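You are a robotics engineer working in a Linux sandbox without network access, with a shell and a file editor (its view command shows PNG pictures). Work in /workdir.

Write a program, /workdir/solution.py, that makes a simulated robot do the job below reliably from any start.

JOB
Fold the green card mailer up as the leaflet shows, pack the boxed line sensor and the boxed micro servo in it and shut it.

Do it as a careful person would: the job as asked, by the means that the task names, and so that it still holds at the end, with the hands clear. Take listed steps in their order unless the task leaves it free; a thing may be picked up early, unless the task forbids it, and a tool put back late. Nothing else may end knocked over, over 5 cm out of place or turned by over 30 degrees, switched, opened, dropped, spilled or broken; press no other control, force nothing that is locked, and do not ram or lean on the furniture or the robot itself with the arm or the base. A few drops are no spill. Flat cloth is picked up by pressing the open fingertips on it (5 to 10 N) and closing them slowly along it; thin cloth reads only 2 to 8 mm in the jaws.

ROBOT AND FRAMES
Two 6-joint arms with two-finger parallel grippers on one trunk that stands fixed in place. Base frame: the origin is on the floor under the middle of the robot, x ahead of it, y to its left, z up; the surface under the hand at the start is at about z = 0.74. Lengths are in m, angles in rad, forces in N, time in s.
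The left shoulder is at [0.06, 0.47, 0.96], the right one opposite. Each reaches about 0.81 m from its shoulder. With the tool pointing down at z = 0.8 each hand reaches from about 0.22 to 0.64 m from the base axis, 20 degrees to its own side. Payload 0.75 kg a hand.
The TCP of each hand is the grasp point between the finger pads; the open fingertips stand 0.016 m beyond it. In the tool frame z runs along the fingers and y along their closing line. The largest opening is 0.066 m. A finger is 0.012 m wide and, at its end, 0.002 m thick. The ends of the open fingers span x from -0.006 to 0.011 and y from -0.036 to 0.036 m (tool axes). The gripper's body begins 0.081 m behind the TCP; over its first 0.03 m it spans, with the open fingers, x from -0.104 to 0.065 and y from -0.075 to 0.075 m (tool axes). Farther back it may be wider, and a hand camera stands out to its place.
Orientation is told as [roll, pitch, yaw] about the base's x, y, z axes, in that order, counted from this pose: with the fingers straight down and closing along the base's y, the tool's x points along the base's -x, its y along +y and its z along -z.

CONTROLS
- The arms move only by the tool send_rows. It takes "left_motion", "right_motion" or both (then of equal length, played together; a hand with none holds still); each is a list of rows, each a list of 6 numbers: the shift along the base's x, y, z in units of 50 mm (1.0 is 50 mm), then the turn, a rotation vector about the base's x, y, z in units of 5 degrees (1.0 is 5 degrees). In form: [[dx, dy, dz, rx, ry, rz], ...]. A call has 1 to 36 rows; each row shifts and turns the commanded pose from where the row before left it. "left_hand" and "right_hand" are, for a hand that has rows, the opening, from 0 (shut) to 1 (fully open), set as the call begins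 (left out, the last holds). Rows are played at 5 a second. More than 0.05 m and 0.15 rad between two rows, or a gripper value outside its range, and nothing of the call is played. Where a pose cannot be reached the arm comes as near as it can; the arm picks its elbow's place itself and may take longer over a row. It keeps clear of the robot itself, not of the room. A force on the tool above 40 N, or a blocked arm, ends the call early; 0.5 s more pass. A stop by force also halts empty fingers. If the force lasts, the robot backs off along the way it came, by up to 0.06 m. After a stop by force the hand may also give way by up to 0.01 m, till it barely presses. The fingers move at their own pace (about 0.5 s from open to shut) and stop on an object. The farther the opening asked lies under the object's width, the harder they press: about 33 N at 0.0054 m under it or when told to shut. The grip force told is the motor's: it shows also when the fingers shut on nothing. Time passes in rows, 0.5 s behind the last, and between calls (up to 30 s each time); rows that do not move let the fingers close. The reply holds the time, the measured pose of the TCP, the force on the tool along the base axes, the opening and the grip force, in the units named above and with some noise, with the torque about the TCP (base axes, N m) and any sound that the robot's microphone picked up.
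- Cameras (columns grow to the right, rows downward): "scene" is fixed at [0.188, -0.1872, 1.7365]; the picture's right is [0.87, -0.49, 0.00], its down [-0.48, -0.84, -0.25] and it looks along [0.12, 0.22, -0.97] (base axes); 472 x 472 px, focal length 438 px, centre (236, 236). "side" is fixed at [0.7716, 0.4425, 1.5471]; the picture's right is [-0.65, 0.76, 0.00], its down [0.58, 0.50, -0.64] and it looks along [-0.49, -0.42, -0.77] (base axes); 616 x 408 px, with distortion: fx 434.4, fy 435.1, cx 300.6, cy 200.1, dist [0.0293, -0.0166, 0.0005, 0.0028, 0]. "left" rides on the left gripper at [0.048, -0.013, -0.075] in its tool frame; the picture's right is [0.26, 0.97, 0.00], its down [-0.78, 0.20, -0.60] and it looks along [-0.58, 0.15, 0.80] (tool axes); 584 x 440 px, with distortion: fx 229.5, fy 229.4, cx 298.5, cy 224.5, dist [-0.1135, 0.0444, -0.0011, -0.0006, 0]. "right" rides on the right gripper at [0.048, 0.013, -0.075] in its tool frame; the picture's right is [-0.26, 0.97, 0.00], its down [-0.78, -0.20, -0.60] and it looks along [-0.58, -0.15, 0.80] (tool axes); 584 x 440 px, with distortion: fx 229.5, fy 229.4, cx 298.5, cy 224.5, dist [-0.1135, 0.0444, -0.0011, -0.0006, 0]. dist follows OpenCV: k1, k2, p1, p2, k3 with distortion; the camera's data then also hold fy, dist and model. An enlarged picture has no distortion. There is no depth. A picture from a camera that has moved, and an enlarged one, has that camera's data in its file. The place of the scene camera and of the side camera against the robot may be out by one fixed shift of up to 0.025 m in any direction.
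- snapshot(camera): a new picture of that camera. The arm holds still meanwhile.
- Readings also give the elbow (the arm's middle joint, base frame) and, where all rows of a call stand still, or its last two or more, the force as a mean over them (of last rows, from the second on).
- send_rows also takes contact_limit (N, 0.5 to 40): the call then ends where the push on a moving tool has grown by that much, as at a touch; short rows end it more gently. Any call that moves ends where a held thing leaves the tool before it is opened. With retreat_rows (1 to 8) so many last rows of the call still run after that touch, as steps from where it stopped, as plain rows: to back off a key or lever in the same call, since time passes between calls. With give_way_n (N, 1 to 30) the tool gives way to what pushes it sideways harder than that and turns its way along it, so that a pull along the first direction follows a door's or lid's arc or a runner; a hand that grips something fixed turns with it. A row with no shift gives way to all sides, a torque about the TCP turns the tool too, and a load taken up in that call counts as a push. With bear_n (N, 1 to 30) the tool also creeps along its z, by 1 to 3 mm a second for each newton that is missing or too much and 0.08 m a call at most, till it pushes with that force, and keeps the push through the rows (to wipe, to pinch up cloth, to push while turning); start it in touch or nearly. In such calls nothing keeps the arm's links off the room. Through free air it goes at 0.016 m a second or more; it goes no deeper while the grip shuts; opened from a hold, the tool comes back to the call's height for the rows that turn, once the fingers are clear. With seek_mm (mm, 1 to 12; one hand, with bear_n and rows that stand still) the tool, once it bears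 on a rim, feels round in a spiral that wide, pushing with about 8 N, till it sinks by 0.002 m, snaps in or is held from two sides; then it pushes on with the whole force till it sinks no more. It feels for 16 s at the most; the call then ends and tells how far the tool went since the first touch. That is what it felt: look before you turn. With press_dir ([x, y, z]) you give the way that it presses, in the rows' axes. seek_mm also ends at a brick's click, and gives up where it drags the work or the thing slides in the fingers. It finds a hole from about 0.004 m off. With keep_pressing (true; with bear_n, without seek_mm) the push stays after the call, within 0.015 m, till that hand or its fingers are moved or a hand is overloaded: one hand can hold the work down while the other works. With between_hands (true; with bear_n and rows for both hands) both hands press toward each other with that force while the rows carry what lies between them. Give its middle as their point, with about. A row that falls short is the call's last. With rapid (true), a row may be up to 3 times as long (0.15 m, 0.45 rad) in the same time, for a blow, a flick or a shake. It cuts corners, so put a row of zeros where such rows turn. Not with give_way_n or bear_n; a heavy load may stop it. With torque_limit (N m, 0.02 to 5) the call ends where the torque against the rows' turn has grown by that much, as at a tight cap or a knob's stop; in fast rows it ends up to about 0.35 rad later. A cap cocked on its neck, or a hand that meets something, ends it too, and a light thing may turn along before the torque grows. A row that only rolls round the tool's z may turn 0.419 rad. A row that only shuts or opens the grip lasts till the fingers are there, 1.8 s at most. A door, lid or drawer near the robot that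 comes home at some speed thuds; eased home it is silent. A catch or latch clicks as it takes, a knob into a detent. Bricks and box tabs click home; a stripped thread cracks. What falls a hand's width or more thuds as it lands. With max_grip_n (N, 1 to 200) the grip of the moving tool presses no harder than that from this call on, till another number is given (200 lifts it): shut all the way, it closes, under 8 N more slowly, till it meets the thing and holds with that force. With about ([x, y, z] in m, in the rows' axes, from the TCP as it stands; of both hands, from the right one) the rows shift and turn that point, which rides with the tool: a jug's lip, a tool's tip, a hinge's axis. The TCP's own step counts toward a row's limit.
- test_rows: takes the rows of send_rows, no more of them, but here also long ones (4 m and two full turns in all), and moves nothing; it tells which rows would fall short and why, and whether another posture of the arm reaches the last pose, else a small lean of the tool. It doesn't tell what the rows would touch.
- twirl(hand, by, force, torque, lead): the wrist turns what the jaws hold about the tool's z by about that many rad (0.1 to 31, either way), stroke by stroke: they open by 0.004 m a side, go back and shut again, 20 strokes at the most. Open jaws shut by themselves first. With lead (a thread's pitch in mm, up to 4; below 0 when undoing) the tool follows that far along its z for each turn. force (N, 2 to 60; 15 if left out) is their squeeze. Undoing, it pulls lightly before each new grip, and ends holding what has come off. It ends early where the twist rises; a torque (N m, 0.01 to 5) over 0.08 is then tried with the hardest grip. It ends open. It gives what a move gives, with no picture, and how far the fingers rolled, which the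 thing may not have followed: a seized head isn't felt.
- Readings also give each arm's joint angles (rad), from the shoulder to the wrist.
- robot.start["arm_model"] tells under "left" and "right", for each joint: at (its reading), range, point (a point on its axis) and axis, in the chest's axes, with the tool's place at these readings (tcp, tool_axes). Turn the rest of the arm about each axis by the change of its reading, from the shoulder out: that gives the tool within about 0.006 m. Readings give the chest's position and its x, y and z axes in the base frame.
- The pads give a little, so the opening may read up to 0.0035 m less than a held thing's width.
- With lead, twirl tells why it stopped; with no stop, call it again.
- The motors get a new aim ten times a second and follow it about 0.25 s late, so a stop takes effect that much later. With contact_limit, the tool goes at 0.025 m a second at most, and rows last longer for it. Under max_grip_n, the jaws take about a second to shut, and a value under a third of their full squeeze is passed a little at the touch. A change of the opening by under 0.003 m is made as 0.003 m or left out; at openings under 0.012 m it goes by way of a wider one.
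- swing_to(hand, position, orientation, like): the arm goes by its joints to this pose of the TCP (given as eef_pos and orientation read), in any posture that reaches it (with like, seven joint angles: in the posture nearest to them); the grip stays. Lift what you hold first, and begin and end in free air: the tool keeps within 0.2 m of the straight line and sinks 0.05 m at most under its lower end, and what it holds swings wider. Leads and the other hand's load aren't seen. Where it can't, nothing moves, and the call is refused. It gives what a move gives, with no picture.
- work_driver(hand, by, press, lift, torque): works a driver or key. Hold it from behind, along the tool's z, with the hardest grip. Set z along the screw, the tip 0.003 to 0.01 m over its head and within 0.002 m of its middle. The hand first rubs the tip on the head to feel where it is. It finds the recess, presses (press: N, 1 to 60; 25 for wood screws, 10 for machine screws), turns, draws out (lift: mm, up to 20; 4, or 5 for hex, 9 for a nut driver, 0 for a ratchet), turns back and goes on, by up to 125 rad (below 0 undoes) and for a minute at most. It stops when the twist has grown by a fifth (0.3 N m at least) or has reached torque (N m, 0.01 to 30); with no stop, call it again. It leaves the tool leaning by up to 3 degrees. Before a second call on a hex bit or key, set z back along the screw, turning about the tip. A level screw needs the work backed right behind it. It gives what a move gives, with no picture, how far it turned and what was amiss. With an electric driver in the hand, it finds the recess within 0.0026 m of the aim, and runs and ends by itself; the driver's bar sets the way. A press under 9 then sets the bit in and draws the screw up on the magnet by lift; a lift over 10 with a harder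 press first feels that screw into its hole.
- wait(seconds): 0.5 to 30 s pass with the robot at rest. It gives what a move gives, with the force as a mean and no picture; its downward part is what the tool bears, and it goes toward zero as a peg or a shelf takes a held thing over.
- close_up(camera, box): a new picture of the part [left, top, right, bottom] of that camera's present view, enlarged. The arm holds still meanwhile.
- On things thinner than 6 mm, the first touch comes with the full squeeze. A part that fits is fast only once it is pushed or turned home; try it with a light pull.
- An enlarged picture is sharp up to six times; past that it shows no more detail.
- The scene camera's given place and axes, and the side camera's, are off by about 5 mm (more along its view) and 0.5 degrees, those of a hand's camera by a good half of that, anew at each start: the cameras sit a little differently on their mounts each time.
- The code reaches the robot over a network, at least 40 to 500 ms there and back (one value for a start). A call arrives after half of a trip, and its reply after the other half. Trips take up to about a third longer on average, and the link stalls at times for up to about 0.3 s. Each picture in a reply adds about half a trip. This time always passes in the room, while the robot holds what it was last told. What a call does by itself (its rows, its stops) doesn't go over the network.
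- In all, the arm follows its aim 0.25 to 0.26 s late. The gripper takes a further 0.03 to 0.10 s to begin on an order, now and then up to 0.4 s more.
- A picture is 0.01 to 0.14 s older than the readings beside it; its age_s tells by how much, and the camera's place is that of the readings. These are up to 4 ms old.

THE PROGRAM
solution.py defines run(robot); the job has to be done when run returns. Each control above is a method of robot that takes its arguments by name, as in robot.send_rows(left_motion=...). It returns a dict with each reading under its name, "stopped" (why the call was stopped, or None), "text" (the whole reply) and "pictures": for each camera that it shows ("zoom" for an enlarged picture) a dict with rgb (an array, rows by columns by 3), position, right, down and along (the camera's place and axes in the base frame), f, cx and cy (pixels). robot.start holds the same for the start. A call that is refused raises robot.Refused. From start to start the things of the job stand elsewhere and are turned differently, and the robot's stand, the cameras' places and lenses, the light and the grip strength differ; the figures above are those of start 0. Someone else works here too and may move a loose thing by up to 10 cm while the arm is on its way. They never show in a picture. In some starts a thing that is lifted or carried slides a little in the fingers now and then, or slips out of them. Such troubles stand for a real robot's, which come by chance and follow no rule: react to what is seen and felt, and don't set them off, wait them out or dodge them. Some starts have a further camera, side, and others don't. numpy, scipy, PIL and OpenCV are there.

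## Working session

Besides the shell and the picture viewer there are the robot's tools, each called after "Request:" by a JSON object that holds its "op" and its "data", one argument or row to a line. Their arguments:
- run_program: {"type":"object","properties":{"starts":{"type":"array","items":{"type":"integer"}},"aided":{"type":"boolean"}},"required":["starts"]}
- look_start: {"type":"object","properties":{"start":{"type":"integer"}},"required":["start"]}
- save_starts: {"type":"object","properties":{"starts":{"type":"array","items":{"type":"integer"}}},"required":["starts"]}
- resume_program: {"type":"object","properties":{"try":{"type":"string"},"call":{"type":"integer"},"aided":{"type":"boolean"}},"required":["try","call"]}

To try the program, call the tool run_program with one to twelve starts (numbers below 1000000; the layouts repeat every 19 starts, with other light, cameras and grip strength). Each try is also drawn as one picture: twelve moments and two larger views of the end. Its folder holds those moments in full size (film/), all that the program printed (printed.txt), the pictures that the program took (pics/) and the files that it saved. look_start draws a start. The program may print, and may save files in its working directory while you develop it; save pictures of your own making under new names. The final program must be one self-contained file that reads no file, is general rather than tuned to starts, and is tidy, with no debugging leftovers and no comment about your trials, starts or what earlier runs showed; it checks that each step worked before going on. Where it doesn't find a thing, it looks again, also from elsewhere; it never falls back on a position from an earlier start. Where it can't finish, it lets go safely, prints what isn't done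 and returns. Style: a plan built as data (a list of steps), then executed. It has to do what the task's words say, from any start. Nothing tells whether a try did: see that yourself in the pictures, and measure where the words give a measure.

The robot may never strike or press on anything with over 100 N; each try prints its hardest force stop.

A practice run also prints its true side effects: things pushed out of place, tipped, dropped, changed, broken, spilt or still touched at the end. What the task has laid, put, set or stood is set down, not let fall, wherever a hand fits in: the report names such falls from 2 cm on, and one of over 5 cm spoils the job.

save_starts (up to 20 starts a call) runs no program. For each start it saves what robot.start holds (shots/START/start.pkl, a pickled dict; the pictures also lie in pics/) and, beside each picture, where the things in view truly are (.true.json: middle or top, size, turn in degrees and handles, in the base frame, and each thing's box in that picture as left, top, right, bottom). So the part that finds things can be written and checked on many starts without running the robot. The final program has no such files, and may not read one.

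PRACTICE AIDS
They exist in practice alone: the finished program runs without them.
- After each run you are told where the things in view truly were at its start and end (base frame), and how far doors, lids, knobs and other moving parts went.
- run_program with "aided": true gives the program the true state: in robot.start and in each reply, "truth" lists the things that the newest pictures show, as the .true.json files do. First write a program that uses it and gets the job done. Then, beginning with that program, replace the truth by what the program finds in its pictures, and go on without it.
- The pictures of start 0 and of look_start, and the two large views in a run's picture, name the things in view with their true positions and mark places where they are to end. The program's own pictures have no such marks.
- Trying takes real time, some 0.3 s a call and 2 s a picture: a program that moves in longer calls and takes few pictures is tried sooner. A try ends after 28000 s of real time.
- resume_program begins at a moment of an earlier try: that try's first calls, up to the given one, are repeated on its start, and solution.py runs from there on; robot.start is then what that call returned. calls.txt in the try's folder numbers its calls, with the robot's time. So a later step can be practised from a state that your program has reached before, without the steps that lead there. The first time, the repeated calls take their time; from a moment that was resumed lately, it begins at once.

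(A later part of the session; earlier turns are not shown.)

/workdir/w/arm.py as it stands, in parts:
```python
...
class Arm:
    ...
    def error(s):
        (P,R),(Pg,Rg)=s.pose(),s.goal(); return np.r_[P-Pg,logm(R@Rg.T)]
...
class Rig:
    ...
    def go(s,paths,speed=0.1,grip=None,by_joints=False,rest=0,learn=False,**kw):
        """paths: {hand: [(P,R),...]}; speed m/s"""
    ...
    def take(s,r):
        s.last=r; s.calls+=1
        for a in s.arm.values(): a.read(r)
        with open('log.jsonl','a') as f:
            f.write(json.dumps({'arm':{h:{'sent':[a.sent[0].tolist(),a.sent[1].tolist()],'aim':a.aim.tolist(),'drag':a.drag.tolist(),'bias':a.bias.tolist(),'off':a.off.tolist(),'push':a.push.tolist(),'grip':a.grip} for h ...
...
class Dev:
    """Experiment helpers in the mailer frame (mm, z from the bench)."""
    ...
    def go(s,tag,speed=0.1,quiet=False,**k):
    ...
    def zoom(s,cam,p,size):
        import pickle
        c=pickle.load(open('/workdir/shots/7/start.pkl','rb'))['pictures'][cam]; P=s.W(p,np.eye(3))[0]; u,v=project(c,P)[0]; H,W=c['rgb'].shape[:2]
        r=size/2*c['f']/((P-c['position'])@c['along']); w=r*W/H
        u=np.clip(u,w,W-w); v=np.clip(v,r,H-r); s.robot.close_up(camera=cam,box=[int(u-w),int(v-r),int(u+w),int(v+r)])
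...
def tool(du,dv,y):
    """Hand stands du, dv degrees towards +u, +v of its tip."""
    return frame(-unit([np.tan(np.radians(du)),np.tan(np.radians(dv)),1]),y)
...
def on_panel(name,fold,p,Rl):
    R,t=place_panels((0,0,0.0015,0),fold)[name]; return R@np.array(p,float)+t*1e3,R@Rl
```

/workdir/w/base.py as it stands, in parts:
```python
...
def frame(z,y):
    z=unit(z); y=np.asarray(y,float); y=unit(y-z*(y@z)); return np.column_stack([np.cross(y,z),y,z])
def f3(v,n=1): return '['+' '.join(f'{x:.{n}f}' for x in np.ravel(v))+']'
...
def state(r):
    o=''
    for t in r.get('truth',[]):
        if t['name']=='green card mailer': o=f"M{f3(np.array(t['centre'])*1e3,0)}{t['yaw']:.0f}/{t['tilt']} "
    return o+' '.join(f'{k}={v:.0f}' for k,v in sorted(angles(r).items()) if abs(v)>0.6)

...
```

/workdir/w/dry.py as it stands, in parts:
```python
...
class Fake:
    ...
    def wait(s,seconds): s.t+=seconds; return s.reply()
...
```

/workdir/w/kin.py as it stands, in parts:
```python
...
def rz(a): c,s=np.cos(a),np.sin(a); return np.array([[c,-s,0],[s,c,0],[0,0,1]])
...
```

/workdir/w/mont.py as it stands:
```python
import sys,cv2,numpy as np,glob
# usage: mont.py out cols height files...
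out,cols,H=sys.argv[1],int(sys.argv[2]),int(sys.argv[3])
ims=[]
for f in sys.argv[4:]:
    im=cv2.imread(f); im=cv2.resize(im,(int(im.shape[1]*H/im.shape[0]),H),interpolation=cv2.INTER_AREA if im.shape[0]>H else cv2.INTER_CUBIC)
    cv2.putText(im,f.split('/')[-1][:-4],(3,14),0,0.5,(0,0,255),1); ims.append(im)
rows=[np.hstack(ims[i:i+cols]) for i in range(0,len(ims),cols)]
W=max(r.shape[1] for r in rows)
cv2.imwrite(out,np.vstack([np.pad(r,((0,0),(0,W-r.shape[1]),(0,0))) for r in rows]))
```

```bash
cd /workdir && cat w/cal.py w/vis.py w/dry.py
```

```text
TABLE=0.74
def bench_map(cam,values,x0,y0,nx,ny,cell):
    """Resample per-pixel values onto a grid on the bench (rows along x, columns along y)."""
    X,Y=np.meshgrid(x0+cell*np.arange(nx),y0+cell*np.arange(ny),indexing='ij')
    P=np.column_stack([X.ravel(),Y.ravel(),np.full(X.size,TABLE+CARD/2)]); k=in_view(cam,P); uv=np.full((len(P),2),-9.)
    uv[k]=project(cam,P[k]); return np.nan_to_num(sample(values,uv.reshape(nx,ny,2)))
def is_bench(c): return (c[...,0]>70)&(c[...,0]>0.97*c[...,1])
def match_blank(cam,centre,span,yaws,cell=0.003):
    """Best flat-blank pose (x, y, yaw) for the green in a picture, and the share of the blank that agrees."""
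    img=cv2.GaussianBlur(cam['rgb'].astype(np.float32),(0,0),0.8); r=int(0.31/cell); n=int(span/cell)
    vote=bench_map(cam,is_green(img).astype(np.float32)-is_bench(img),centre[0]-(r+n)*cell,centre[1]-(r+n)*cell,2*(r+n)+1,2*(r+n)+1,cell)
    best=(-1,None)
    for yaw in yaws:
        m=np.zeros((2*r+1,2*r+1),np.uint8)
        for _,_,_,poly in PANELS.values(): cv2.fillPoly(m,[np.round((poly@rz(yaw).T)[:,1::-1]/cell+r).astype(np.int32)],1)
        t=2.0*m-cv2.dilate(m,np.ones((13,13),np.uint8)); s=cv2.matchTemplate(vote,t.astype(np.float32),cv2.TM_CCORR)/np.abs(t).sum()
        i,j=np.unravel_index(s.argmax(),s.shape)
        if s[i,j]>best[0]: best=(s[i,j],np.array([centre[0]+(i-n)*cell,centre[1]+(j-n)*cell,yaw]))
    return best[1],best[0]
def axes(cam): return np.column_stack([cam['right'],cam['down'],cam['along']])
def with_pose(cam,p,A): return dict(cam,position=p,right=A[:,0],down=A[:,1],along=A[:,2])
def hand_camera(cam,h,q,cal):
    """Where a hand's camera truly is; cal = joint offsets, mount shift, mount turn."""
    (p0,Ra),(p1,Rb)=fk(h,q)[:2],fk(h,q+cal[:6])[:2]
    return with_pose(cam,p1+Rb@(Ra.T@(cam['position']-p0)+cal[6:9]),Rb@rv(cal[9:12])@Ra.T@axes(cam))
def in_box(cam,pose):
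    Q=rz(-pose[2]); return with_pose(cam,Q@(cam['position']-[pose[0],pose[1],TABLE+CARD/2]),Q@axes(cam))
FLAT=(0,0,0,0)
def sight_blank(cam,pose,coarse):
    """Measure a camera's pose against the flat blank. -> (camera in the blank's frame, pivot, whitening matrix)"""
    if coarse:
        pose,share=match_blank(cam,pose,0.06,pose[2]+np.radians(np.arange(-10,11,2)))
        if share<0.08: return None
    c=in_box(cam,pose); about=c['position']-c['along']*c['position'][2]/min(c['along'][2],-0.7)
    prior=np.array([.02]*3+[.08]*3) if coarse else np.array([.008]*3+[.03]*3)
    fit=fit_camera(c,FLAT,{},list(PANELS),about,prior,(24,16,10,6,4,3) if coarse else (14,8,4,3))
    if fit is None or len(fit[1])<50 or np.median(np.abs(fit[1]))>0.3: return None
    C=fit[2]*0.05+np.diag([2.5e-4]*3+[1.5e-3]*3)**2
    return moved(c,fit[0],about),about,np.linalg.inv(np.linalg.cholesky(C))
def pose_gap(c,seen,about):
    D=axes(c)@axes(seen).T
    return np.r_[c['position']-about-D@(seen['position']-about),logm(D)]
CAL_PRIOR=np.array([.03,.015,.015,.06,.04,.08]+[.003]*3+[.005]*3)
def bundle(sights,pose,cal,sigma=(.03,.03,.05)):
    """Joint offsets and camera mounts of both arms, and the blank's pose, from sights of the flat blank."""
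    def res(x):
        c={'left':x[3:15],'right':x[15:]}
        return np.concatenate([(x[:3]-pose)/sigma,c['left']/CAL_PRIOR,c['right']/CAL_PRIOR]+
            [W@pose_gap(in_box(hand_camera(cam,h,q,c[h]),x[:3]),seen,about) for h,q,cam,(seen,about,W) in sights])
    x=np.r_[pose,cal['left'],cal['right']]
    for k in range(5):
        r=res(x); J=np.column_stack([(res(x+d)-r)/1e-6 for d in np.eye(27)*1e-6]); w=np.ones(len(r))
        if k>1: w[27:]=np.repeat((1+(r[27:].reshape(-1,6)**2).sum(1)/25)**-0.5,6)
        x=x-np.linalg.lstsq(J*w[:,None],r*w,rcond=None)[0]
    return x[:3],{'left':x[3:15],'right':x[15:]},res(x)[27:],np.linalg.inv(J.T@J)
def sample(img,uv):
    uv=np.asarray(uv,np.float32)-0.5
    return cv2.remap(img,uv[...,0],uv[...,1],cv2.INTER_LINEAR,borderMode=cv2.BORDER_CONSTANT,borderValue=(np.nan,)*3)
def is_green(c):
    return (c[...,1]>1.12*c[...,0]+2)&(c[...,1]>1.04*c[...,2])
def moved(cam,d,about):
    """The camera turned by d[3:] about a point and shifted by d[:3]."""
    Q=rv(d[3:]); c=dict(cam); c['position']=about+Q@(cam['position']-about)+d[:3]
    for k in('right','down','along'): c[k]=Q@cam[k]
    return c
def in_view(cam,P):
    d=P-cam['position']; z=d@cam['along']
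    return (z>0.02)&(np.hypot(d@cam['right'],d@cam['down'])<1.9*z)
def find_edges(cam,img,P,T,O,N,reach):
    """For rim points (mid-plane), find the card's outline against the bench along the picture normal."""
    uv=project(cam,P); t=project(cam,P+1e-4*T)-uv; n=np.column_stack([t[:,1],-t[:,0]]); n/=np.linalg.norm(n,axis=1)[:,None]
    n*=np.sign(((project(cam,P+1e-4*O)-uv)*n).sum(1))[:,None]
    w=((project(cam,P+CARD/2*N)-uv)*n).sum(1)
    Q=P+np.sign(w)[:,None]*CARD/2*N; uv=project(cam,Q)
    facing=((cam['position']-P)*O).sum(1)>0
    gap=np.where(facing,np.round(2*np.abs(w)),0).astype(int).clip(0,20)+3
    m=24; s=np.arange(-reach-m,reach+5); c=sample(img,uv[:,None]+s[None,:,None]*n[:,None])
    red=c[...,0]; k=np.arange(m,m+2*reach+1); i=np.arange(len(P))[:,None]
    step=(red[:,k+1]-red[:,k-1])/(red[:,k+1]+red[:,k-1]+40)
    green=is_green(c); out=c[:,k+3]
    ok=green[i,k[None]-gap[:,None]]&~green[:,k+3]&(out[...,0]>70)&(out[...,0]>out[...,1]*0.93)
    grad=np.nan_to_num(red[:,2:]-red[:,:-2])
    score=np.where(ok&(step>0.05),grad[:,k-1],0)*(1-0.5*np.abs(k-m-reach)/reach)
    j=score.argmax(1); i=i[:,0]; good=score[i,j]>0; j=j+m-1
    a,b,c_=grad[i,j-1],grad[i,j],grad[i,j+1]
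    sub=np.clip(0.5*(a-c_)/np.minimum(a-2*b+c_,-1e-3),-1,1)
    return Q[good],n[good],((uv*n).sum(1)+s[j+1]+sub)[good]
def rim_points(pose,fold,panels):
    names,P,T,O,free=RIM; put=place_panels(pose,fold); out=[]
    for n in panels:
        k=(names==n)&free; R,t=put[n]
        out.append((P[k]@R.T+t,T[k]@R.T,O[k]@R.T,np.tile(R[:,2],(k.sum(),1))))
    return [np.vstack(x) for x in zip(*out)]
def solve(res,x,prior,soft,rounds=4):
    """Robust Gauss-Newton: res(x) in pixels, prior = sigma of x about zero."""
    for _ in range(rounds):
        r=res(x); J=np.column_stack([(res(x+d)-r)/d.sum() for d in np.diag(np.minimum(prior*1e-3,1e-4))])
        w=1/(1+(r/soft)**2); H=(J.T*w)@J/9+np.diag(prior**-2.)
        x=x-np.linalg.solve(H,(J.T*w)@r/9+x/prior**2)
    return x,res(x),np.linalg.inv(H)
def fit_camera(cam,pose,fold,panels,about,prior,reaches=(24,14,8,4,3)):
    img=cv2.GaussianBlur(cam['rgb'].astype(np.float32),(0,0),0.6); pts=rim_points(pose,fold,panels); x=np.zeros(6)
    for reach in reaches:
        c=moved(cam,x,about); k=in_view(c,pts[0])
        if k.sum()<12: return None
        Q,n,d=find_edges(c,img,*[p[k] for p in pts],reach)
        if len(d)<12: return None
        x,r,C=solve(lambda x:(project(moved(cam,x,about),Q)*n).sum(1)-d,x,prior,reach/6)
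    return x,r,C,Q
"""Kinematic dry run: python3 w/dry.py solution.py [run call]"""
import sys,pickle,os,json,io,contextlib
src=open(sys.argv[1]).read(); os.makedirs('/tmp/dry',exist_ok=True); os.chdir('/tmp/dry')
G={'__name__':'x'}; exec(src,G); globals().update({k:v for k,v in G.items() if not k.startswith('__')})
from scipy.spatial import cKDTree
def boxpts(x,y,z,n=4): return np.array([(a,b,c) for a in np.linspace(*x,n) for b in np.linspace(*y,n+2) for c in np.linspace(*z,3)])
def grip_pts(g):
    P=[boxpts((-20,25),(-65,65),(-111,-81)),boxpts((-25,25),(-22,22),(-200,-111)),boxpts((-104,-55),(-22,22),(-130,-81)),boxpts((35,65),(-28,28),(-100,-72))]
    for s in(1,-1):
        for d in(0,10,25,45,70,97):
            w=min(d*.38,24)
            P.append(np.array([(x,s*(33.3*g+y),15.6-d) for x in(-1.3-w,8.45+w) for y in(d*.115,1.3+min(d*.34,38))]))
    return np.vstack(P)*1e-3
class Fake:
    class Refused(Exception): pass
    def __init__(s):
        s.start=pickle.load(open('/workdir/shots/7/start.pkl','rb')); s.t=0; s.g={'left':1,'right':1}
        if len(sys.argv)>2:
            s.start=[json.loads(l) for l in open(f'/workdir/runs/{sys.argv[2]}/log.jsonl')][int(sys.argv[3])-1]['r']; s.t=s.start['time_s']
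        s.r=dict(s.start); s.r.pop('pictures',0); s.truth=s.r.get('truth',[]); s.rig=None
    def reply(s): return dict(s.r,time_s=s.t,stopped=None,text='')
    def pts(s,h,q):
        p,R=fk(h,q)[:2]; return p+grip_pts(s.g[h])@R.T
    def send_rows(s,**k):
        rig=sys._getframe(1).f_locals.get('s'); Q=sys._getframe(1).f_locals['Q']; i0=sys._getframe(1).f_locals['i']; n=max(len(k.get(h+'_motion',[])) for h in SIDES)
        for h in SIDES: s.g[h]=k.get(h+'_hand',s.g[h])
        worst={'table':9,'plate':9,'hands':9,'q4':9,'lim':9}
        for i in range(n):
            q={h:(Q[h][i0+i][:6] if h in Q else rig.arm[h].aim+rig.arm[h].off) for h in SIDES}; P={h:s.pts(h,q[h]) for h in SIDES}
            worst['hands']=min(worst['hands'],cKDTree(P['left']).query(P['right'])[0].min())
            for h in Q:
                b=P[h][:288]; worst['table']=min(worst['table'],b[:,2].min()-0.74)
                worst['plate']=min(worst['plate'],np.maximum(P[h][:,0]-0.177,P[h][:,2]-0.833).min()); worst['q4']=min(worst['q4'],abs(q[h][4]))
                worst['lim']=min(worst['lim'],(q[h]-[-3,-1.815,0.035,-3.05,-1.83,-3.05]).min(),([3,1.22,3.107,3.05,2.2,3.05]-q[h]).min(),(q[h][2]-0.45))
        bad=[f'{a}={v*(1e3 if a in("table","plate","hands") else 1):.2f}' for a,v in worst.items() if v<{'table':.012,'plate':.012,'hands':.02,'q4':.22,'lim':.15}[a]]
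        s.t+=n*.2+.7
        for h in Q:
            q=rig.arm[h].aim; p,R=fk(h,q)[:2]; s.r[h+'_eef_pos']=list(p); s.r[h+'_orientation']=list(rpy_of(R)); s.r[h+'_joint angles']=list(np.insert(q,2,0)); s.r[h+'_grip_width']=s.g[h]*.066
        f=sys._getframe(2).f_locals
        if bad or '-v' in os.environ.get('V',''): sys.stderr.write(f"{f.get('tag','')} n={n} {' '.join(bad)} "+' '.join(h[0]+f3(rig.arm[h].aim,2) for h in Q)+'\n')
        return s.reply()
    def wait(s,seconds): s.t+=seconds; return s.reply()
    def snapshot(s,**k): s.t+=.3; return {'pictures':{}}
    close_up=snapshot
r=Fake()
with contextlib.redirect_stdout(io.StringIO()): G['run'](r)
print('sim time',round(r.t))
```

View /workdir/runs/016_start7/film.png

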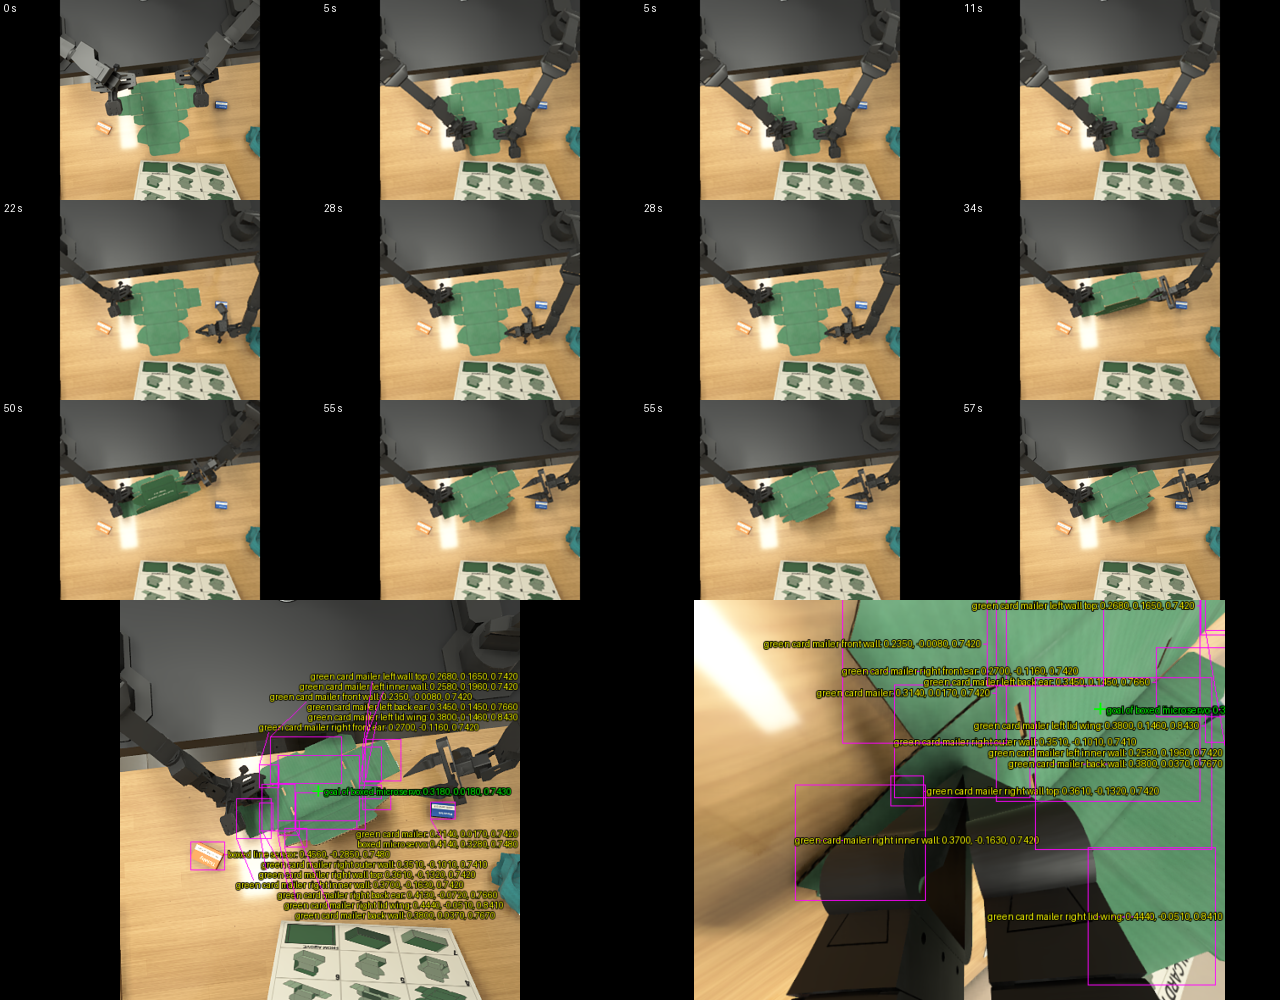

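```bash
cd /workdir && cat runs/016_start7/printed.txt | cut -c1-250; ls runs/016_start7/pics runs/016_start7/film; cat runs/016_start7/calls.txt | cut -c1-120
```

```text
land l[175.9 104.6 5.8]e[-1 2 1]F[-5 3 9] r[172.1 -60.6 5.1]e[2 -1 2]F[4 2 17] M[355 11 742]-90/0 
load l[174.2 99.2 5.4]e[-2 -0 1]F[-2 11 7] M[355 11 742]-90/0 
arc l[173.6 98.4 12.7]e[-3 2 -11]F[4 6 -3] M[355 10 742]-90/0 Llidwing=8
arc l[175.0 69.1 51.7]e[-2 6 -3]F[-7 9 7] M[355 10 742]-90/0 Llidwing=67
off l[175.4 140.6 66.3]e[-2 1 -4]F[5 -4 -1] r[170.3 -59.4 47.5]e[0 1 -2]F[1 1 -2] M[356 11 742]-90/0 Llidwing=32
pre l[173.9 137.4 36.5]e[-6 -4 -2]F[-4 2 2] r[-27.0 -123.7 15.1]e[-2 6 1]F[-2 -2 2] M[356 11 742]-90/0 Llidwing=32
in l[178.9 108.2 14.6]e[-1 3 -2]F[-3 1 2] r[-26.8 -124.8 4.4]e[-2 5 1]F[-1 1 13] M[356 11 742]-90/0 Llidwing=32
pinch l[179.5 106.7 16.5]e[-1 1 0]F[-6 3 4] M[356 11 742]-90/0 Llidwing=31
0.002
crank20 l[167.6 109.7 50.9]e[-1 3 -5]F[5 -2 -3] M[354 11 745]-89/2 Llidwing=24 Rbackear=1 Rfrontear=2 Router=2 back=10 lid=9
crank60 l[117.0 112.1 111.2]e[4 3 -2]F[4 -2 -2] M[345 14 750]-85/5 Llidwing=6 Rbackear=1 Rfrontear=5 Router=5 Rtop=1 back=37 lid=21
crank100 l[46.0 113.3 127.9]e[8 3 2]F[3 -0 -0] M[333 17 744]-81/2 Llidwing=-1 Rbackear=-1 Rfrontear=2 Router=2 Rtop=2 lid=20
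crank130 l[4.1 111.9 117.6]e[13 2 9]F[-0 8 14] M[323 17 741]-77/0 Rbackear=-1 Rfrontear=1 Rtop=2 lid=18
crank150 l[6.3 108.9 113.5]e[37 -1 24]F[2 4 9] M[323 17 741]-77/0 Llidwing=2 Rbackear=-1 Rfrontear=1 Rtop=2 lid=8 left hand out of reach, approached as far as the arm can: row 1 (row 1: the arm would meet the robot's body; short by 0.003 m and 0.0 ra
ret l[91.3 108.6 133.6]e[20 -1 8]F[-5 -1 -3] M[314 17 753]-73/5 Llidwing=-7 Rfrontear=2 Router=2 Rtop=4 front=1 lid=6
rel l[99.7 108.4 141.8]e[28 -1 17]F[2 -2 -2] M[314 17 742]-73/0 Llidwing=7 Rfrontear=1 Rtop=1 back=60 lid=6
out l[101.5 171.2 141.8]e[30 -1 17]F[2 -2 -3] M[314 17 742]-73/0 Llidwing=7 Rfrontear=1 Rtop=1 back=60
M[314 17 742]-73/0 Llidwing=7 Rfrontear=1 Rtop=1 back=60
runs/016_start7/film:
00_0s.png
01_5s.png
02_5s.png
03_11s.png
04_22s.png
05_28s.png
06_28s.png
07_34s.png
08_50s.png
09_55s.png
10_55s.png
11_57s.png

runs/016_start7/pics:
000_left.json
000_left.png
000_right.json
000_right.png
000_scene.json
000_scene.png
000_side.json
000_side.png
005_zoom.json
005_zoom.png
018_zoom.json
018_zoom.png
025_zoom.json
025_zoom.png
032_zoom.json
032_zoom.png
1 2.5 s send_rows
2 4.3 s send_rows
3 5.5 s send_rows
4 5.7 s close_up
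5 8.4 s send_rows
6 9.8 s send_rows
7 11.1 s send_rows
8 12.9 s send_rows
9 15.7 s send_rows
10 21.9 s send_rows
11 23.3 s send_rows
12 25.9 s send_rows
13 27.6 s send_rows
14 27.9 s close_up
15 29.6 s send_rows
16 31.7 s send_rows
17 34.1 s send_rows
18 35.8 s send_rows
19 36.8 s send_rows
20 37.0 s close_up
21 49.9 s wait
22 52.3 s send_rows
23 53.7 s send_rows
24 55.2 s send_rows
25 55.5 s close_up
26 57.3 s wait
```

```bash
cd /workdir
cat > w/e8.py <<'EOF'
def run(robot):
    d=Dev(robot,run='016_start7'); w=32
    Rh=tool(0,-27,(-1,0,0)); pv=-168
    def grasp(b,l,w,be=0,r=28): return on_panel('Lwing',{'back':b,'lid':l,'Lwing':w},(180,81.85+r,0),rz(np.radians(-be))@frame((0,-1,0),(0,0,1)))
    d.go('turn',0.2,L=[(grasp(0,0,w,0,90)[0]+[0,0,40],grasp(0,0,w)[1])],R=[((0,pv,40),Rh)],by_joints=True,grip={'left':0.35,'right':1},quiet=True,learn=True)
    d.go('pre',0.15,L=[grasp(0,0,w,0,70)],R=[((0,pv,14),Rh)],learn=True,rest=1)
    print(f3(np.degrees(d.rig.arm['right'].error()[3:]),2))
    d.go('in',0.06,L=[grasp(0,0,w)],R=[((0,pv,4),Rh),((0,pv,4),Rh,(0,0,-20))],rest=1)
    print(f3(np.degrees(d.rig.arm['right'].error()[3:]),2),d.rig.last['right_wrist_torque'])
    d.go('pinch',L=[grasp(0,0,w)],grip={'left':0},rest=3); print(d.rig.arm['left'].width)
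    d.zoom('scene',(80,40,40),0.2)
    last=np.array((0,0,w,0))
    for k in((15,8,w*.8,0),(50,10,w*.3,10),(90,0,0,20),(125,-28,0,20),(150,-55,0,20)):
        if not d.go(f'crank{k[0]}',0.08,L=[grasp(*(last+(k-last)*t)) for t in(.25,.5,.75,1)]): return
        last=np.array(k)
    d.zoom('side',(50,0,50),0.2)
    d.rig.take(robot.wait(seconds=10)); print(state(d.rig.last))
    d.go('ret',0.08,L=[grasp(150-60*t,-55+25*t,0,20) for t in(.25,.5,.75,1)])
    d.go('rel',0.1,L=[grasp(90,-30,0,20)],grip={'left':0.6},rest=2)
    d.go('out',0.1,L=[grasp(90,-30,0,20,90)])
    d.zoom('side',(60,0,100),0.25);d.rig.take(robot.wait(seconds=1)); print(state(d.rig.last))
EOF
cat w/base.py w/kin.py w/model.py w/arm.py w/e8.py > solution.py; V=-v python3 w/dry.py solution.py 016_start7 8
```

```text
sim time 52turn n=27  l[0.28 0.77 1.50 1.17 1.01 2.68] r[0.65 0.44 2.03 0.75 0.54 -1.60]
pre n=3  l[0.31 0.90 1.45 1.23 0.96 2.60] r[0.65 0.51 2.03 0.85 0.49 -1.71]
in n=12  l[0.38 0.98 1.36 1.27 0.91 2.62] r[0.65 0.54 2.03 0.89 0.48 -1.75]
pinch n=4  l[0.38 0.98 1.36 1.27 0.91 2.62]
crank15 n=4  l[0.39 0.85 1.64 1.66 0.88 1.92]
crank50 n=6  l[0.37 0.75 1.77 1.68 1.11 1.23]
crank90 n=5  l[0.43 0.55 2.00 1.62 1.02 0.70]
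crank125 n=3  l[0.49 0.50 2.19 1.80 1.00 0.41]
crank150 n=2  l[0.51 0.54 2.22 1.85 1.02 0.36]
ret n=6  l[0.37 0.72 1.71 1.41 1.20 1.37]
rel n=3  l[0.37 0.72 1.71 1.41 1.20 1.37]
out n=4  l[0.23 0.69 1.79 1.32 1.28 1.31]
```

Request:
{"op": "resume_program", "data": {
  "try": "016_start7",
  "call": 8,
  "aided": true
}}

```text
start 7: the program ran to its end; ended at 53 s after 17 calls; force stops 0; side effects: post box right inner is still touched; picture: runs/017_start7/film.png
truly, at the start (base frame, m): green card mailer middle [0.355, 0.01, 0.741], turned -90.0 degrees; boxed line sensor middle [0.456, -0.285, 0.748], turned -122.0 degrees; green card mailer inside top [0.359, 0.01, 0.743], turned -90.0 degrees; boxed micro servo middle [0.414, 0.328, 0.748], turned -103.0 degrees; green card mailer left outer wall middle [0.355, 0.133, 0.741], turned to -0.0 degrees (shut 90.0, open 0.0); green card mailer left wall top middle [0.355, 0.166, 0.741], turned to 0.0 degrees (shut 90.0, open 0.0); green card mailer left front ear middle [0.273, 0.124, 0.741], turned to -0.0 degrees (shut 90.0, open 0.0); green card mailer left inner wall middle [0.355, 0.199, 0.741], turned to 0.0 degrees (shut 90.0, open 0.0); green card mailer left back ear middle [0.437, 0.124, 0.741], turned to 0.0 degrees (shut 90.0, open 0.0); green card mailer right wall top middle [0.355, -0.145, 0.741], turned to 0.0 degrees (shut 90.0, open 0.0); green card mailer right outer wall middle [0.355, -0.113, 0.741], turned to -0.0 degrees (shut 90.0, open 0.0); green card mailer right inner wall middle [0.355, -0.178, 0.741], turned to 0.0 degrees (shut 90.0, open 0.0); green card mailer right front ear middle [0.273, -0.103, 0.741], turned to -0.0 degrees (shut 90.0, open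 0.0); green card mailer front wall middle [0.272, 0.01, 0.741], turned to 0.0 degrees (shut 90.0, open 0.0); green card mailer right back ear middle [0.438, -0.103, 0.741], turned to 0.0 degrees (shut 90.0, open 0.0); green card mailer back wall middle [0.439, 0.01, 0.741], turned to -0.0 degrees (shut 90.0, open 0.0)
truly, at the end (base frame, m): green card mailer middle [0.296, -0.032, 0.742], turned -95.0 degrees; boxed line sensor middle [0.456, -0.285, 0.748], turned -122.0 degrees; green card mailer inside top [0.3, -0.032, 0.743], turned -95.0 degrees; boxed micro servo middle [0.414, 0.328, 0.748], turned -103.0 degrees; green card mailer right inner wall middle [0.28, -0.219, 0.741], turned to 1.5 degrees (shut 90.0, open 0.0); green card mailer right wall top middle [0.283, -0.187, 0.741], turned to -0.5 degrees (shut 90.0, open 0.0); green card mailer right outer wall middle [0.286, -0.154, 0.742], turned to -1.1 degrees (shut 90.0, open 0.0); green card mailer left lid wing middle [0.407, 0.062, 0.843], turned to 18.8 degrees (shut 90.0, open 0.0); green card mailer right back ear middle [0.353, -0.15, 0.768], turned to 0.5 degrees (shut 90.0, open 0.0); green card mailer right front ear middle [0.205, -0.138, 0.743], turned to 0.5 degrees (shut 90.0, open 0.0); green card mailer left back ear middle [0.372, 0.076, 0.767], turned to 0.6 degrees (shut 90.0, open 0.0); green card mailer left inner wall middle [0.312, 0.156, 0.742], turned to 0.0 degrees (shut 90.0, open 0.0); green card mailer right lid wing middle [0.395, -0.144, 0.84], turned to 0.6 degrees (shut 90.0, open 0.0); green card mailer left wall top middle [0.309, 0.124, 0.742], turned to 0.0 degrees (shut 90.0, open 0.0); green card mailer left outer wall middle [0.306, 0.091, 0.742], turned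 to 0.3 degrees (shut 90.0, open 0.0); green card mailer back wall middle [0.363, -0.037, 0.769], turned to 63.8 degrees (shut 90.0, open 0.0)
truly, parts that move: green card mailer left outer wall turns from 90 (shut) to 0 (open) degrees: -0 at the start, -0 to 1.2 on the way, 0.3 at the end; green card mailer left wall top turns from 90 (shut) to 0 (open) degrees: 0 at the start, 0 to 0 on the way, 0 at the end; green card mailer left front ear turns from 90 (shut) to 0 (open) degrees: -0 at the start, -0 to -0 on the way, -0 at the end; green card mailer left inner wall turns from 90 (shut) to 0 (open) degrees: 0 at the start, 0 to 0 on the way, 0 at the end; green card mailer left back ear turns from 90 (shut) to 0 (open) degrees: 0 at the start, 0 to 0.8 on the way, 0.6 at the end; green card mailer right wall top turns from 90 (shut) to 0 (open) degrees: 0 at the start, -0.9 to 1.1 on the way, -0.5 at the end; green card mailer right outer wall turns from 90 (shut) to 0 (open) degrees: -0 at the start, -3.5 to 0.7 on the way, -1.1 at the end; green card mailer right inner wall turns from 90 (shut) to 0 (open) degrees: 0 at the start, 0 to 1.7 on the way, 1.5 at the end
pre l[177.2 144.1 39.4]e[-3 3 1]F[-6 1 3] r[1.3 -167.3 19.3]e[1 1 5]F[3 2 -3] M[311 -40 742]-100/0 Lbackear=1 Llidwing=36 Rlidwing=1
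[0.54 0.47 0.66]
in l[179.6 105.7 15.9]e[-0 0 -0]F[-6 2 3] r[0.2 -165.5 5.0]e[0 2 1]F[-3 -5 38] M[312 -38 742]-100/0 Lbackear=1 Llidwing=36 Rinner=1 Rtop=-1
[0.51 -0.51 0.19] [0.04, 1.0, 0.47]
pinch l[179.4 103.6 15.7]e[-1 -2 -1]F[-5 1 2] M[312 -38 742]-100/0 Lbackear=1 Llidwing=33 Rinner=1 Rtop=-1
0.0017
crank15 l[168.3 105.2 51.0]e[0 -2 -3]F[7 -4 -5] M[312 -38 743]-100/0 Lbackear=1 Llidwing=26 Rinner=2 Rtop=-1 back=12 lid=10
crank50 l[125.5 105.1 107.1]e[4 -4 0]F[6 -4 -2] M[311 -38 746]-100/2 Lbackear=1 Llidwing=10 Rinner=2 Rlidwing=1 Router=1 back=45 lid=14
crank90 l[55.8 106.4 128.6]e[2 -3 1]F[7 -5 -3] M[311 -37 745]-100/1 Lbackear=1 Llidwing=2 Rinner=2 Rlidwing=1 lid=5
crank125 l[20.6 110.5 121.3]e[8 1 5]F[7 -2 -2] M[304 -34 742]-97/0 Lbackear=1 Llidwing=1 Rinner=1 Rlidwing=1 Rtop=-1
crank150 l[13.9 109.4 116.2]e[17 -0 19]F[2 5 18] M[301 -33 743]-96/1 Lbackear=1 Llidwing=3 Louter=1 Rinner=2 Rlidwing=1 Router=-4 Rtop=1 lid=-12
M[301 -33 742]-96/0 Llidwing=3 Louter=1 Rinner=2 Router=-2 lid=-16
ret l[91.8 110.2 117.2]e[4 0 -1]F[-1 -0 1] M[296 -32 744]-95/0 Llidwing=2 Louter=1 Rinner=2 Router=-1 lid=-13
rel l[91.0 109.2 118.0]e[3 -1 -0]F[4 -2 -3] M[296 -32 742]-95/0 Llidwing=16 Rinner=2 Router=-1 lid=-7
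out l[90.1 171.2 119.2]e[3 -1 1]F[4 -1 -3] M[296 -32 742]-95/0 Llidwing=19 Rinner=2 Router=-1 back=64
M[296 -32 742]-95/0 Llidwing=19 Rinner=2 Router=-1 back=64
```

View /workdir/runs/017_start7/film.png

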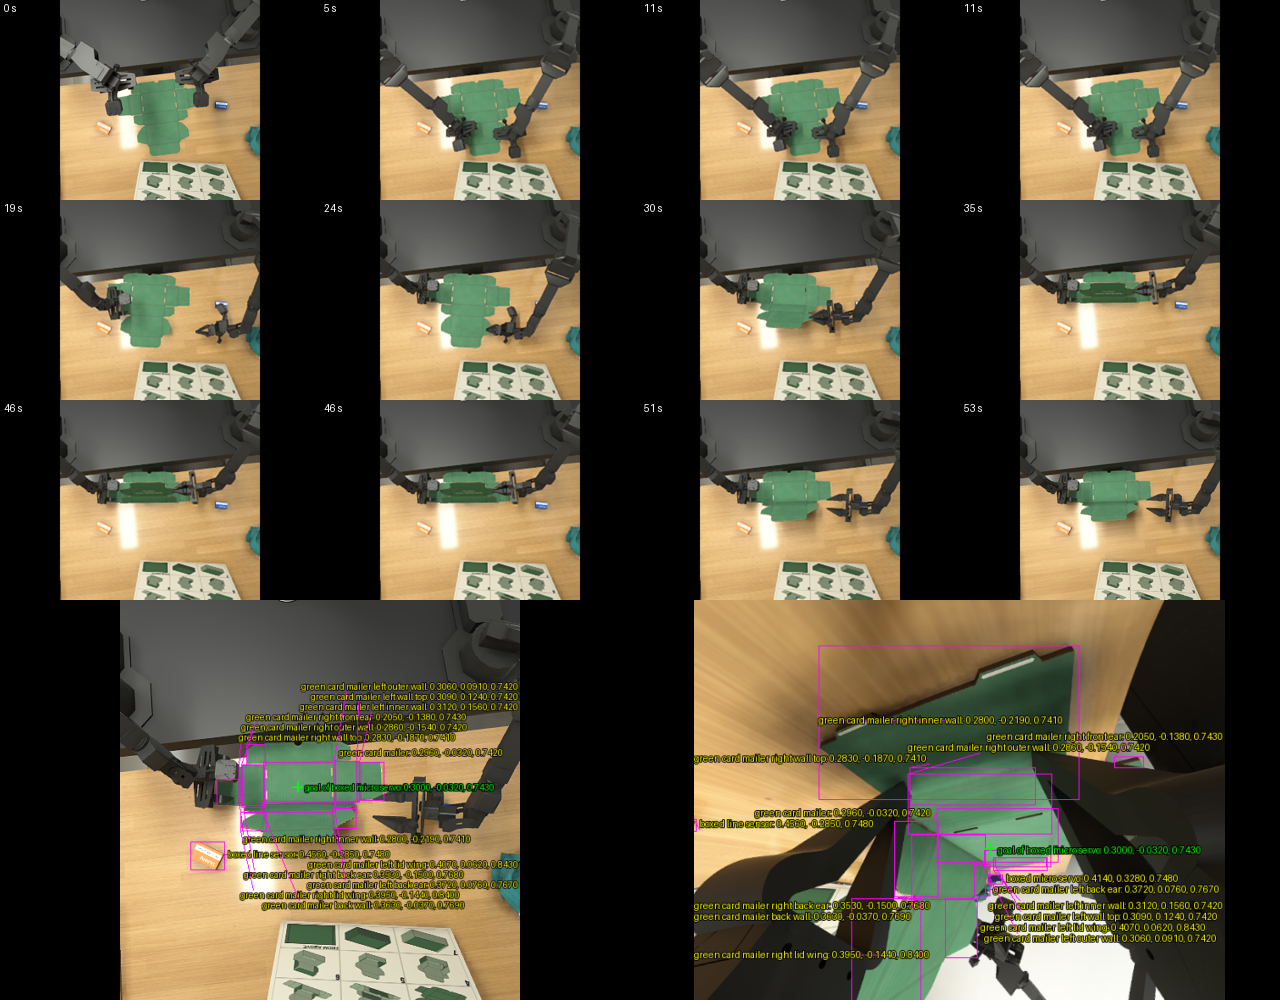

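```bash
cd /workdir && head -3 runs/017_start7/printed.txt | cut -c1-250; ls runs/017_start7/pics runs/017_start7/film; python3 - <<'EOF'
import json
for l in open('/workdir/runs/017_start7/log.jsonl').readlines()[:3]:
    d=json.loads(l)['r']; print({k:v for k,v in d.items() if k not in('truth','text')}); print(d['text'][-600:])
for l in open('/workdir/runs/016_start7/log.jsonl').readlines()[7:9]:
    d=json.loads(l)['r']; print({k:v for k,v in d.items() if k in('time_s','left_joint angles','right_joint angles')})
EOF
```

```text
pre l[177.2 144.1 39.4]e[-3 3 1]F[-6 1 3] r[1.3 -167.3 19.3]e[1 1 5]F[3 2 -3] M[311 -40 742]-100/0 Lbackear=1 Llidwing=36 Rlidwing=1
[0.54 0.47 0.66]
in l[179.6 105.7 15.9]e[-0 0 -0]F[-6 2 3] r[0.2 -165.5 5.0]e[0 2 1]F[-3 -5 38] M[312 -38 742]-100/0 Lbackear=1 Llidwing=36 Rinner=1 Rtop=-1
runs/017_start7/film:
00_0s.png
01_5s.png
02_11s.png
03_11s.png
04_19s.png
05_24s.png
06_30s.png
07_35s.png
08_46s.png
09_46s.png
10_51s.png
11_53s.png

runs/017_start7/pics:
018_zoom.json
018_zoom.png
025_zoom.json
025_zoom.png
032_zoom.json
032_zoom.png
{'stopped': None, 'time_s': 19.1, 'left_eef_pos': [0.5162, 0.1752, 0.8196], 'left_orientation': [0.895, -0.052, 3.117], 'left_wrist_force': [4.2, -1.7, -2.8], 'left_wrist_torque': [-0.01, 0.0, -0.08], 'left_grip_width': 0.023, 'left_gripper_force': 0.0, 'left_joint angles': [0.29, 0.777, 0.0, 1.47, 1.108, 1.016, 2.745], 'left_elbow': [0.3019, 0.398, 1.1321], 'right_eef_pos': [0.3492, -0.1539, 0.7946], 'right_orientation': [0.016, -0.447, 1.634], 'right_wrist_force': [1.7, 2.3, -2.9], 'right_wrist_torque': [-0.05, -0.04, -0.06], 'right_grip_width': 0.0658, 'right_gripper_force': 0.1, 'right_joint angles': [0.658, 0.447, 0.0, 1.997, 0.737, 0.576, -1.583], 'right_elbow': [0.2049, -0.3578, 1.2051], "left joints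 allow a turn about the tool's z of": [5.76, -0.175], "right joints allow a turn about the tool's z of": [4.538, -1.396], 'chest position': [0.0, -0.0002, 0.9599], 'chest axes': [[1.0, 0.0, 0.0], [0.0, 1.0, 0.0], [0.0, 0.0, 1.0]]}
 1.016, 2.745]
left_elbow: [0.3019, 0.398, 1.1321]
right_eef_pos: [0.3492, -0.1539, 0.7946]
right_orientation: [0.016, -0.447, 1.634]
right_wrist_force: [1.7, 2.3, -2.9]
right_wrist_torque: [-0.05, -0.04, -0.06]
right_grip_width: 0.0658
right_gripper_force: 0.1
right_joint angles: [0.658, 0.447, 0.0, 1.997, 0.737, 0.576, -1.583]
right_elbow: [0.2049, -0.3578, 1.2051]
left joints allow a turn about the tool's z of: [5.76, -0.175]
right joints allow a turn about the tool's z of: [4.538, -1.396]
chest position: [0.0, -0.0002, 0.9599]
chest axes: [[1.0, 0.0, 0.0], [0.0, 1.0, 0.0], [0.0, 0.0, 1.0]]
{'stopped': None, 'time_s': 21.0, 'left_eef_pos': [0.497, 0.0812, 0.7735], 'left_orientation': [0.909, -0.04, 2.965], 'left_wrist_force': [-5.4, 1.7, 2.8], 'left_wrist_torque': [-0.01, -0.02, -0.09], 'left_grip_width': 0.023, 'left_gripper_force': 0.1, 'left_joint angles': [0.464, 0.99, 0.0, 1.216, 1.115, 1.018, 2.775], 'left_elbow': [0.3139, 0.343, 1.075], 'right_eef_pos': [0.2756, -0.2054, 0.7732], 'right_orientation': [0.01, -0.468, 1.464], 'right_wrist_force': [3.2, 1.5, -2.9], 'right_wrist_torque': [0.0, 0.04, 0.01], 'right_grip_width': 0.0658, 'right_gripper_force': 0.1, 'right_joint angles': [0.698, 0.319, 0.0, 2.405, 1.351, 0.333, -2.051], 'right_elbow': [0.1759, -0.3732, 1.226], "left joints allow a turn about the tool's z of": [5.76, -0.175], "right joints allow a turn about the tool's z of": [5.061, -0.873], 'chest position': [0.0, -0.0002, 0.9599], 'chest axes': [[1.0, 0.0, 0.0], [0.0, 1.0, 0.0], [0.0, 0.0, 1.0]]}
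 1.115, 1.018, 2.775]
left_elbow: [0.3139, 0.343, 1.075]
right_eef_pos: [0.2756, -0.2054, 0.7732]
right_orientation: [0.01, -0.468, 1.464]
right_wrist_force: [3.2, 1.5, -2.9]
right_wrist_torque: [0.0, 0.04, 0.01]
right_grip_width: 0.0658
right_gripper_force: 0.1
right_joint angles: [0.698, 0.319, 0.0, 2.405, 1.351, 0.333, -2.051]
right_elbow: [0.1759, -0.3732, 1.226]
left joints allow a turn about the tool's z of: [5.76, -0.175]
right joints allow a turn about the tool's z of: [5.061, -0.873]
chest position: [0.0, -0.0002, 0.9599]
chest axes: [[1.0, 0.0, 0.0], [0.0, 1.0, 0.0], [0.0, 0.0, 1.0]]
{'stopped': None, 'time_s': 24.2, 'left_eef_pos': [0.4924, 0.0428, 0.75], 'left_orientation': [0.92, -0.026, 2.962], 'left_wrist_force': [-6.1, 2.8, 3.3], 'left_wrist_torque': [0.03, 0.01, -0.07], 'left_grip_width': 0.023, 'left_gripper_force': 0.0, 'left_joint angles': [0.529, 1.091, 0.0, 1.101, 1.143, 0.974, 2.798], 'left_elbow': [0.3131, 0.322, 1.0459], 'right_eef_pos': [0.2743, -0.2026, 0.7592], 'right_orientation': [-0.007, -0.475, 1.464], 'right_wrist_force': [-3.4, -5.0, 37.5], 'right_wrist_torque': [0.04, 1.0, 0.47], 'right_grip_width': 0.0655, 'right_gripper_force': 0.0, 'right_joint angles': [0.717, 0.37, 0.0, 2.412, 1.588, 0.309, -2.278], 'right_elbow': [0.1839, -0.362, 1.2178], "left joints allow a turn about the tool's z of": [5.76, -0.175], "right joints allow a turn about the tool's z of": [3.665, -0.698], 'chest position': [-0.0004, -0.0001, 0.9599], 'chest axes': [[1.0, 0.0, 0.0004], [0.0, 1.0, -0.0002], [-0.0004, 0.0002, 1.0]]}
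left_elbow: [0.3131, 0.322, 1.0459]
right_eef_pos: [0.2743, -0.2026, 0.7592]
right_orientation: [-0.007, -0.475, 1.464]
right_wrist_force: [-3.4, -5.0, 37.5]
right_wrist_torque: [0.04, 1.0, 0.47]
right_grip_width: 0.0655
right_gripper_force: 0.0
right_joint angles: [0.717, 0.37, 0.0, 2.412, 1.588, 0.309, -2.278]
right_elbow: [0.1839, -0.362, 1.2178]
left joints allow a turn about the tool's z of: [5.76, -0.175]
right joints allow a turn about the tool's z of: [3.665, -0.698]
chest position: [-0.0004, -0.0001, 0.9599]
chest axes: [[1.0, 0.0, 0.0004], [0.0, 1.0, -0.0002], [-0.0004, 0.0002, 1.0]]
{'time_s': 15.7, 'left_joint angles': [0.599, 0.805, 0.0, 1.133, 0.0, 1.028, 0.604], 'right_joint angles': [0.756, 0.813, 0.0, 1.288, -0.068, 0.492, 0.684]}
{'time_s': 21.9, 'left_joint angles': [0.29, 0.775, 0.0, 1.477, 1.115, 1.012, 2.74], 'right_joint angles': [0.791, 0.419, 0.0, 2.157, 1.504, 0.328, -0.742]}
```

```bash
cd /workdir && python3 w/mont.py w/m.png 2 500 runs/016_start7/pics/025_zoom.png runs/017_start7/pics/025_zoom.png runs/016_start7/pics/032_zoom.png runs/017_start7/pics/032_zoom.png
```

```text
(no output)
```

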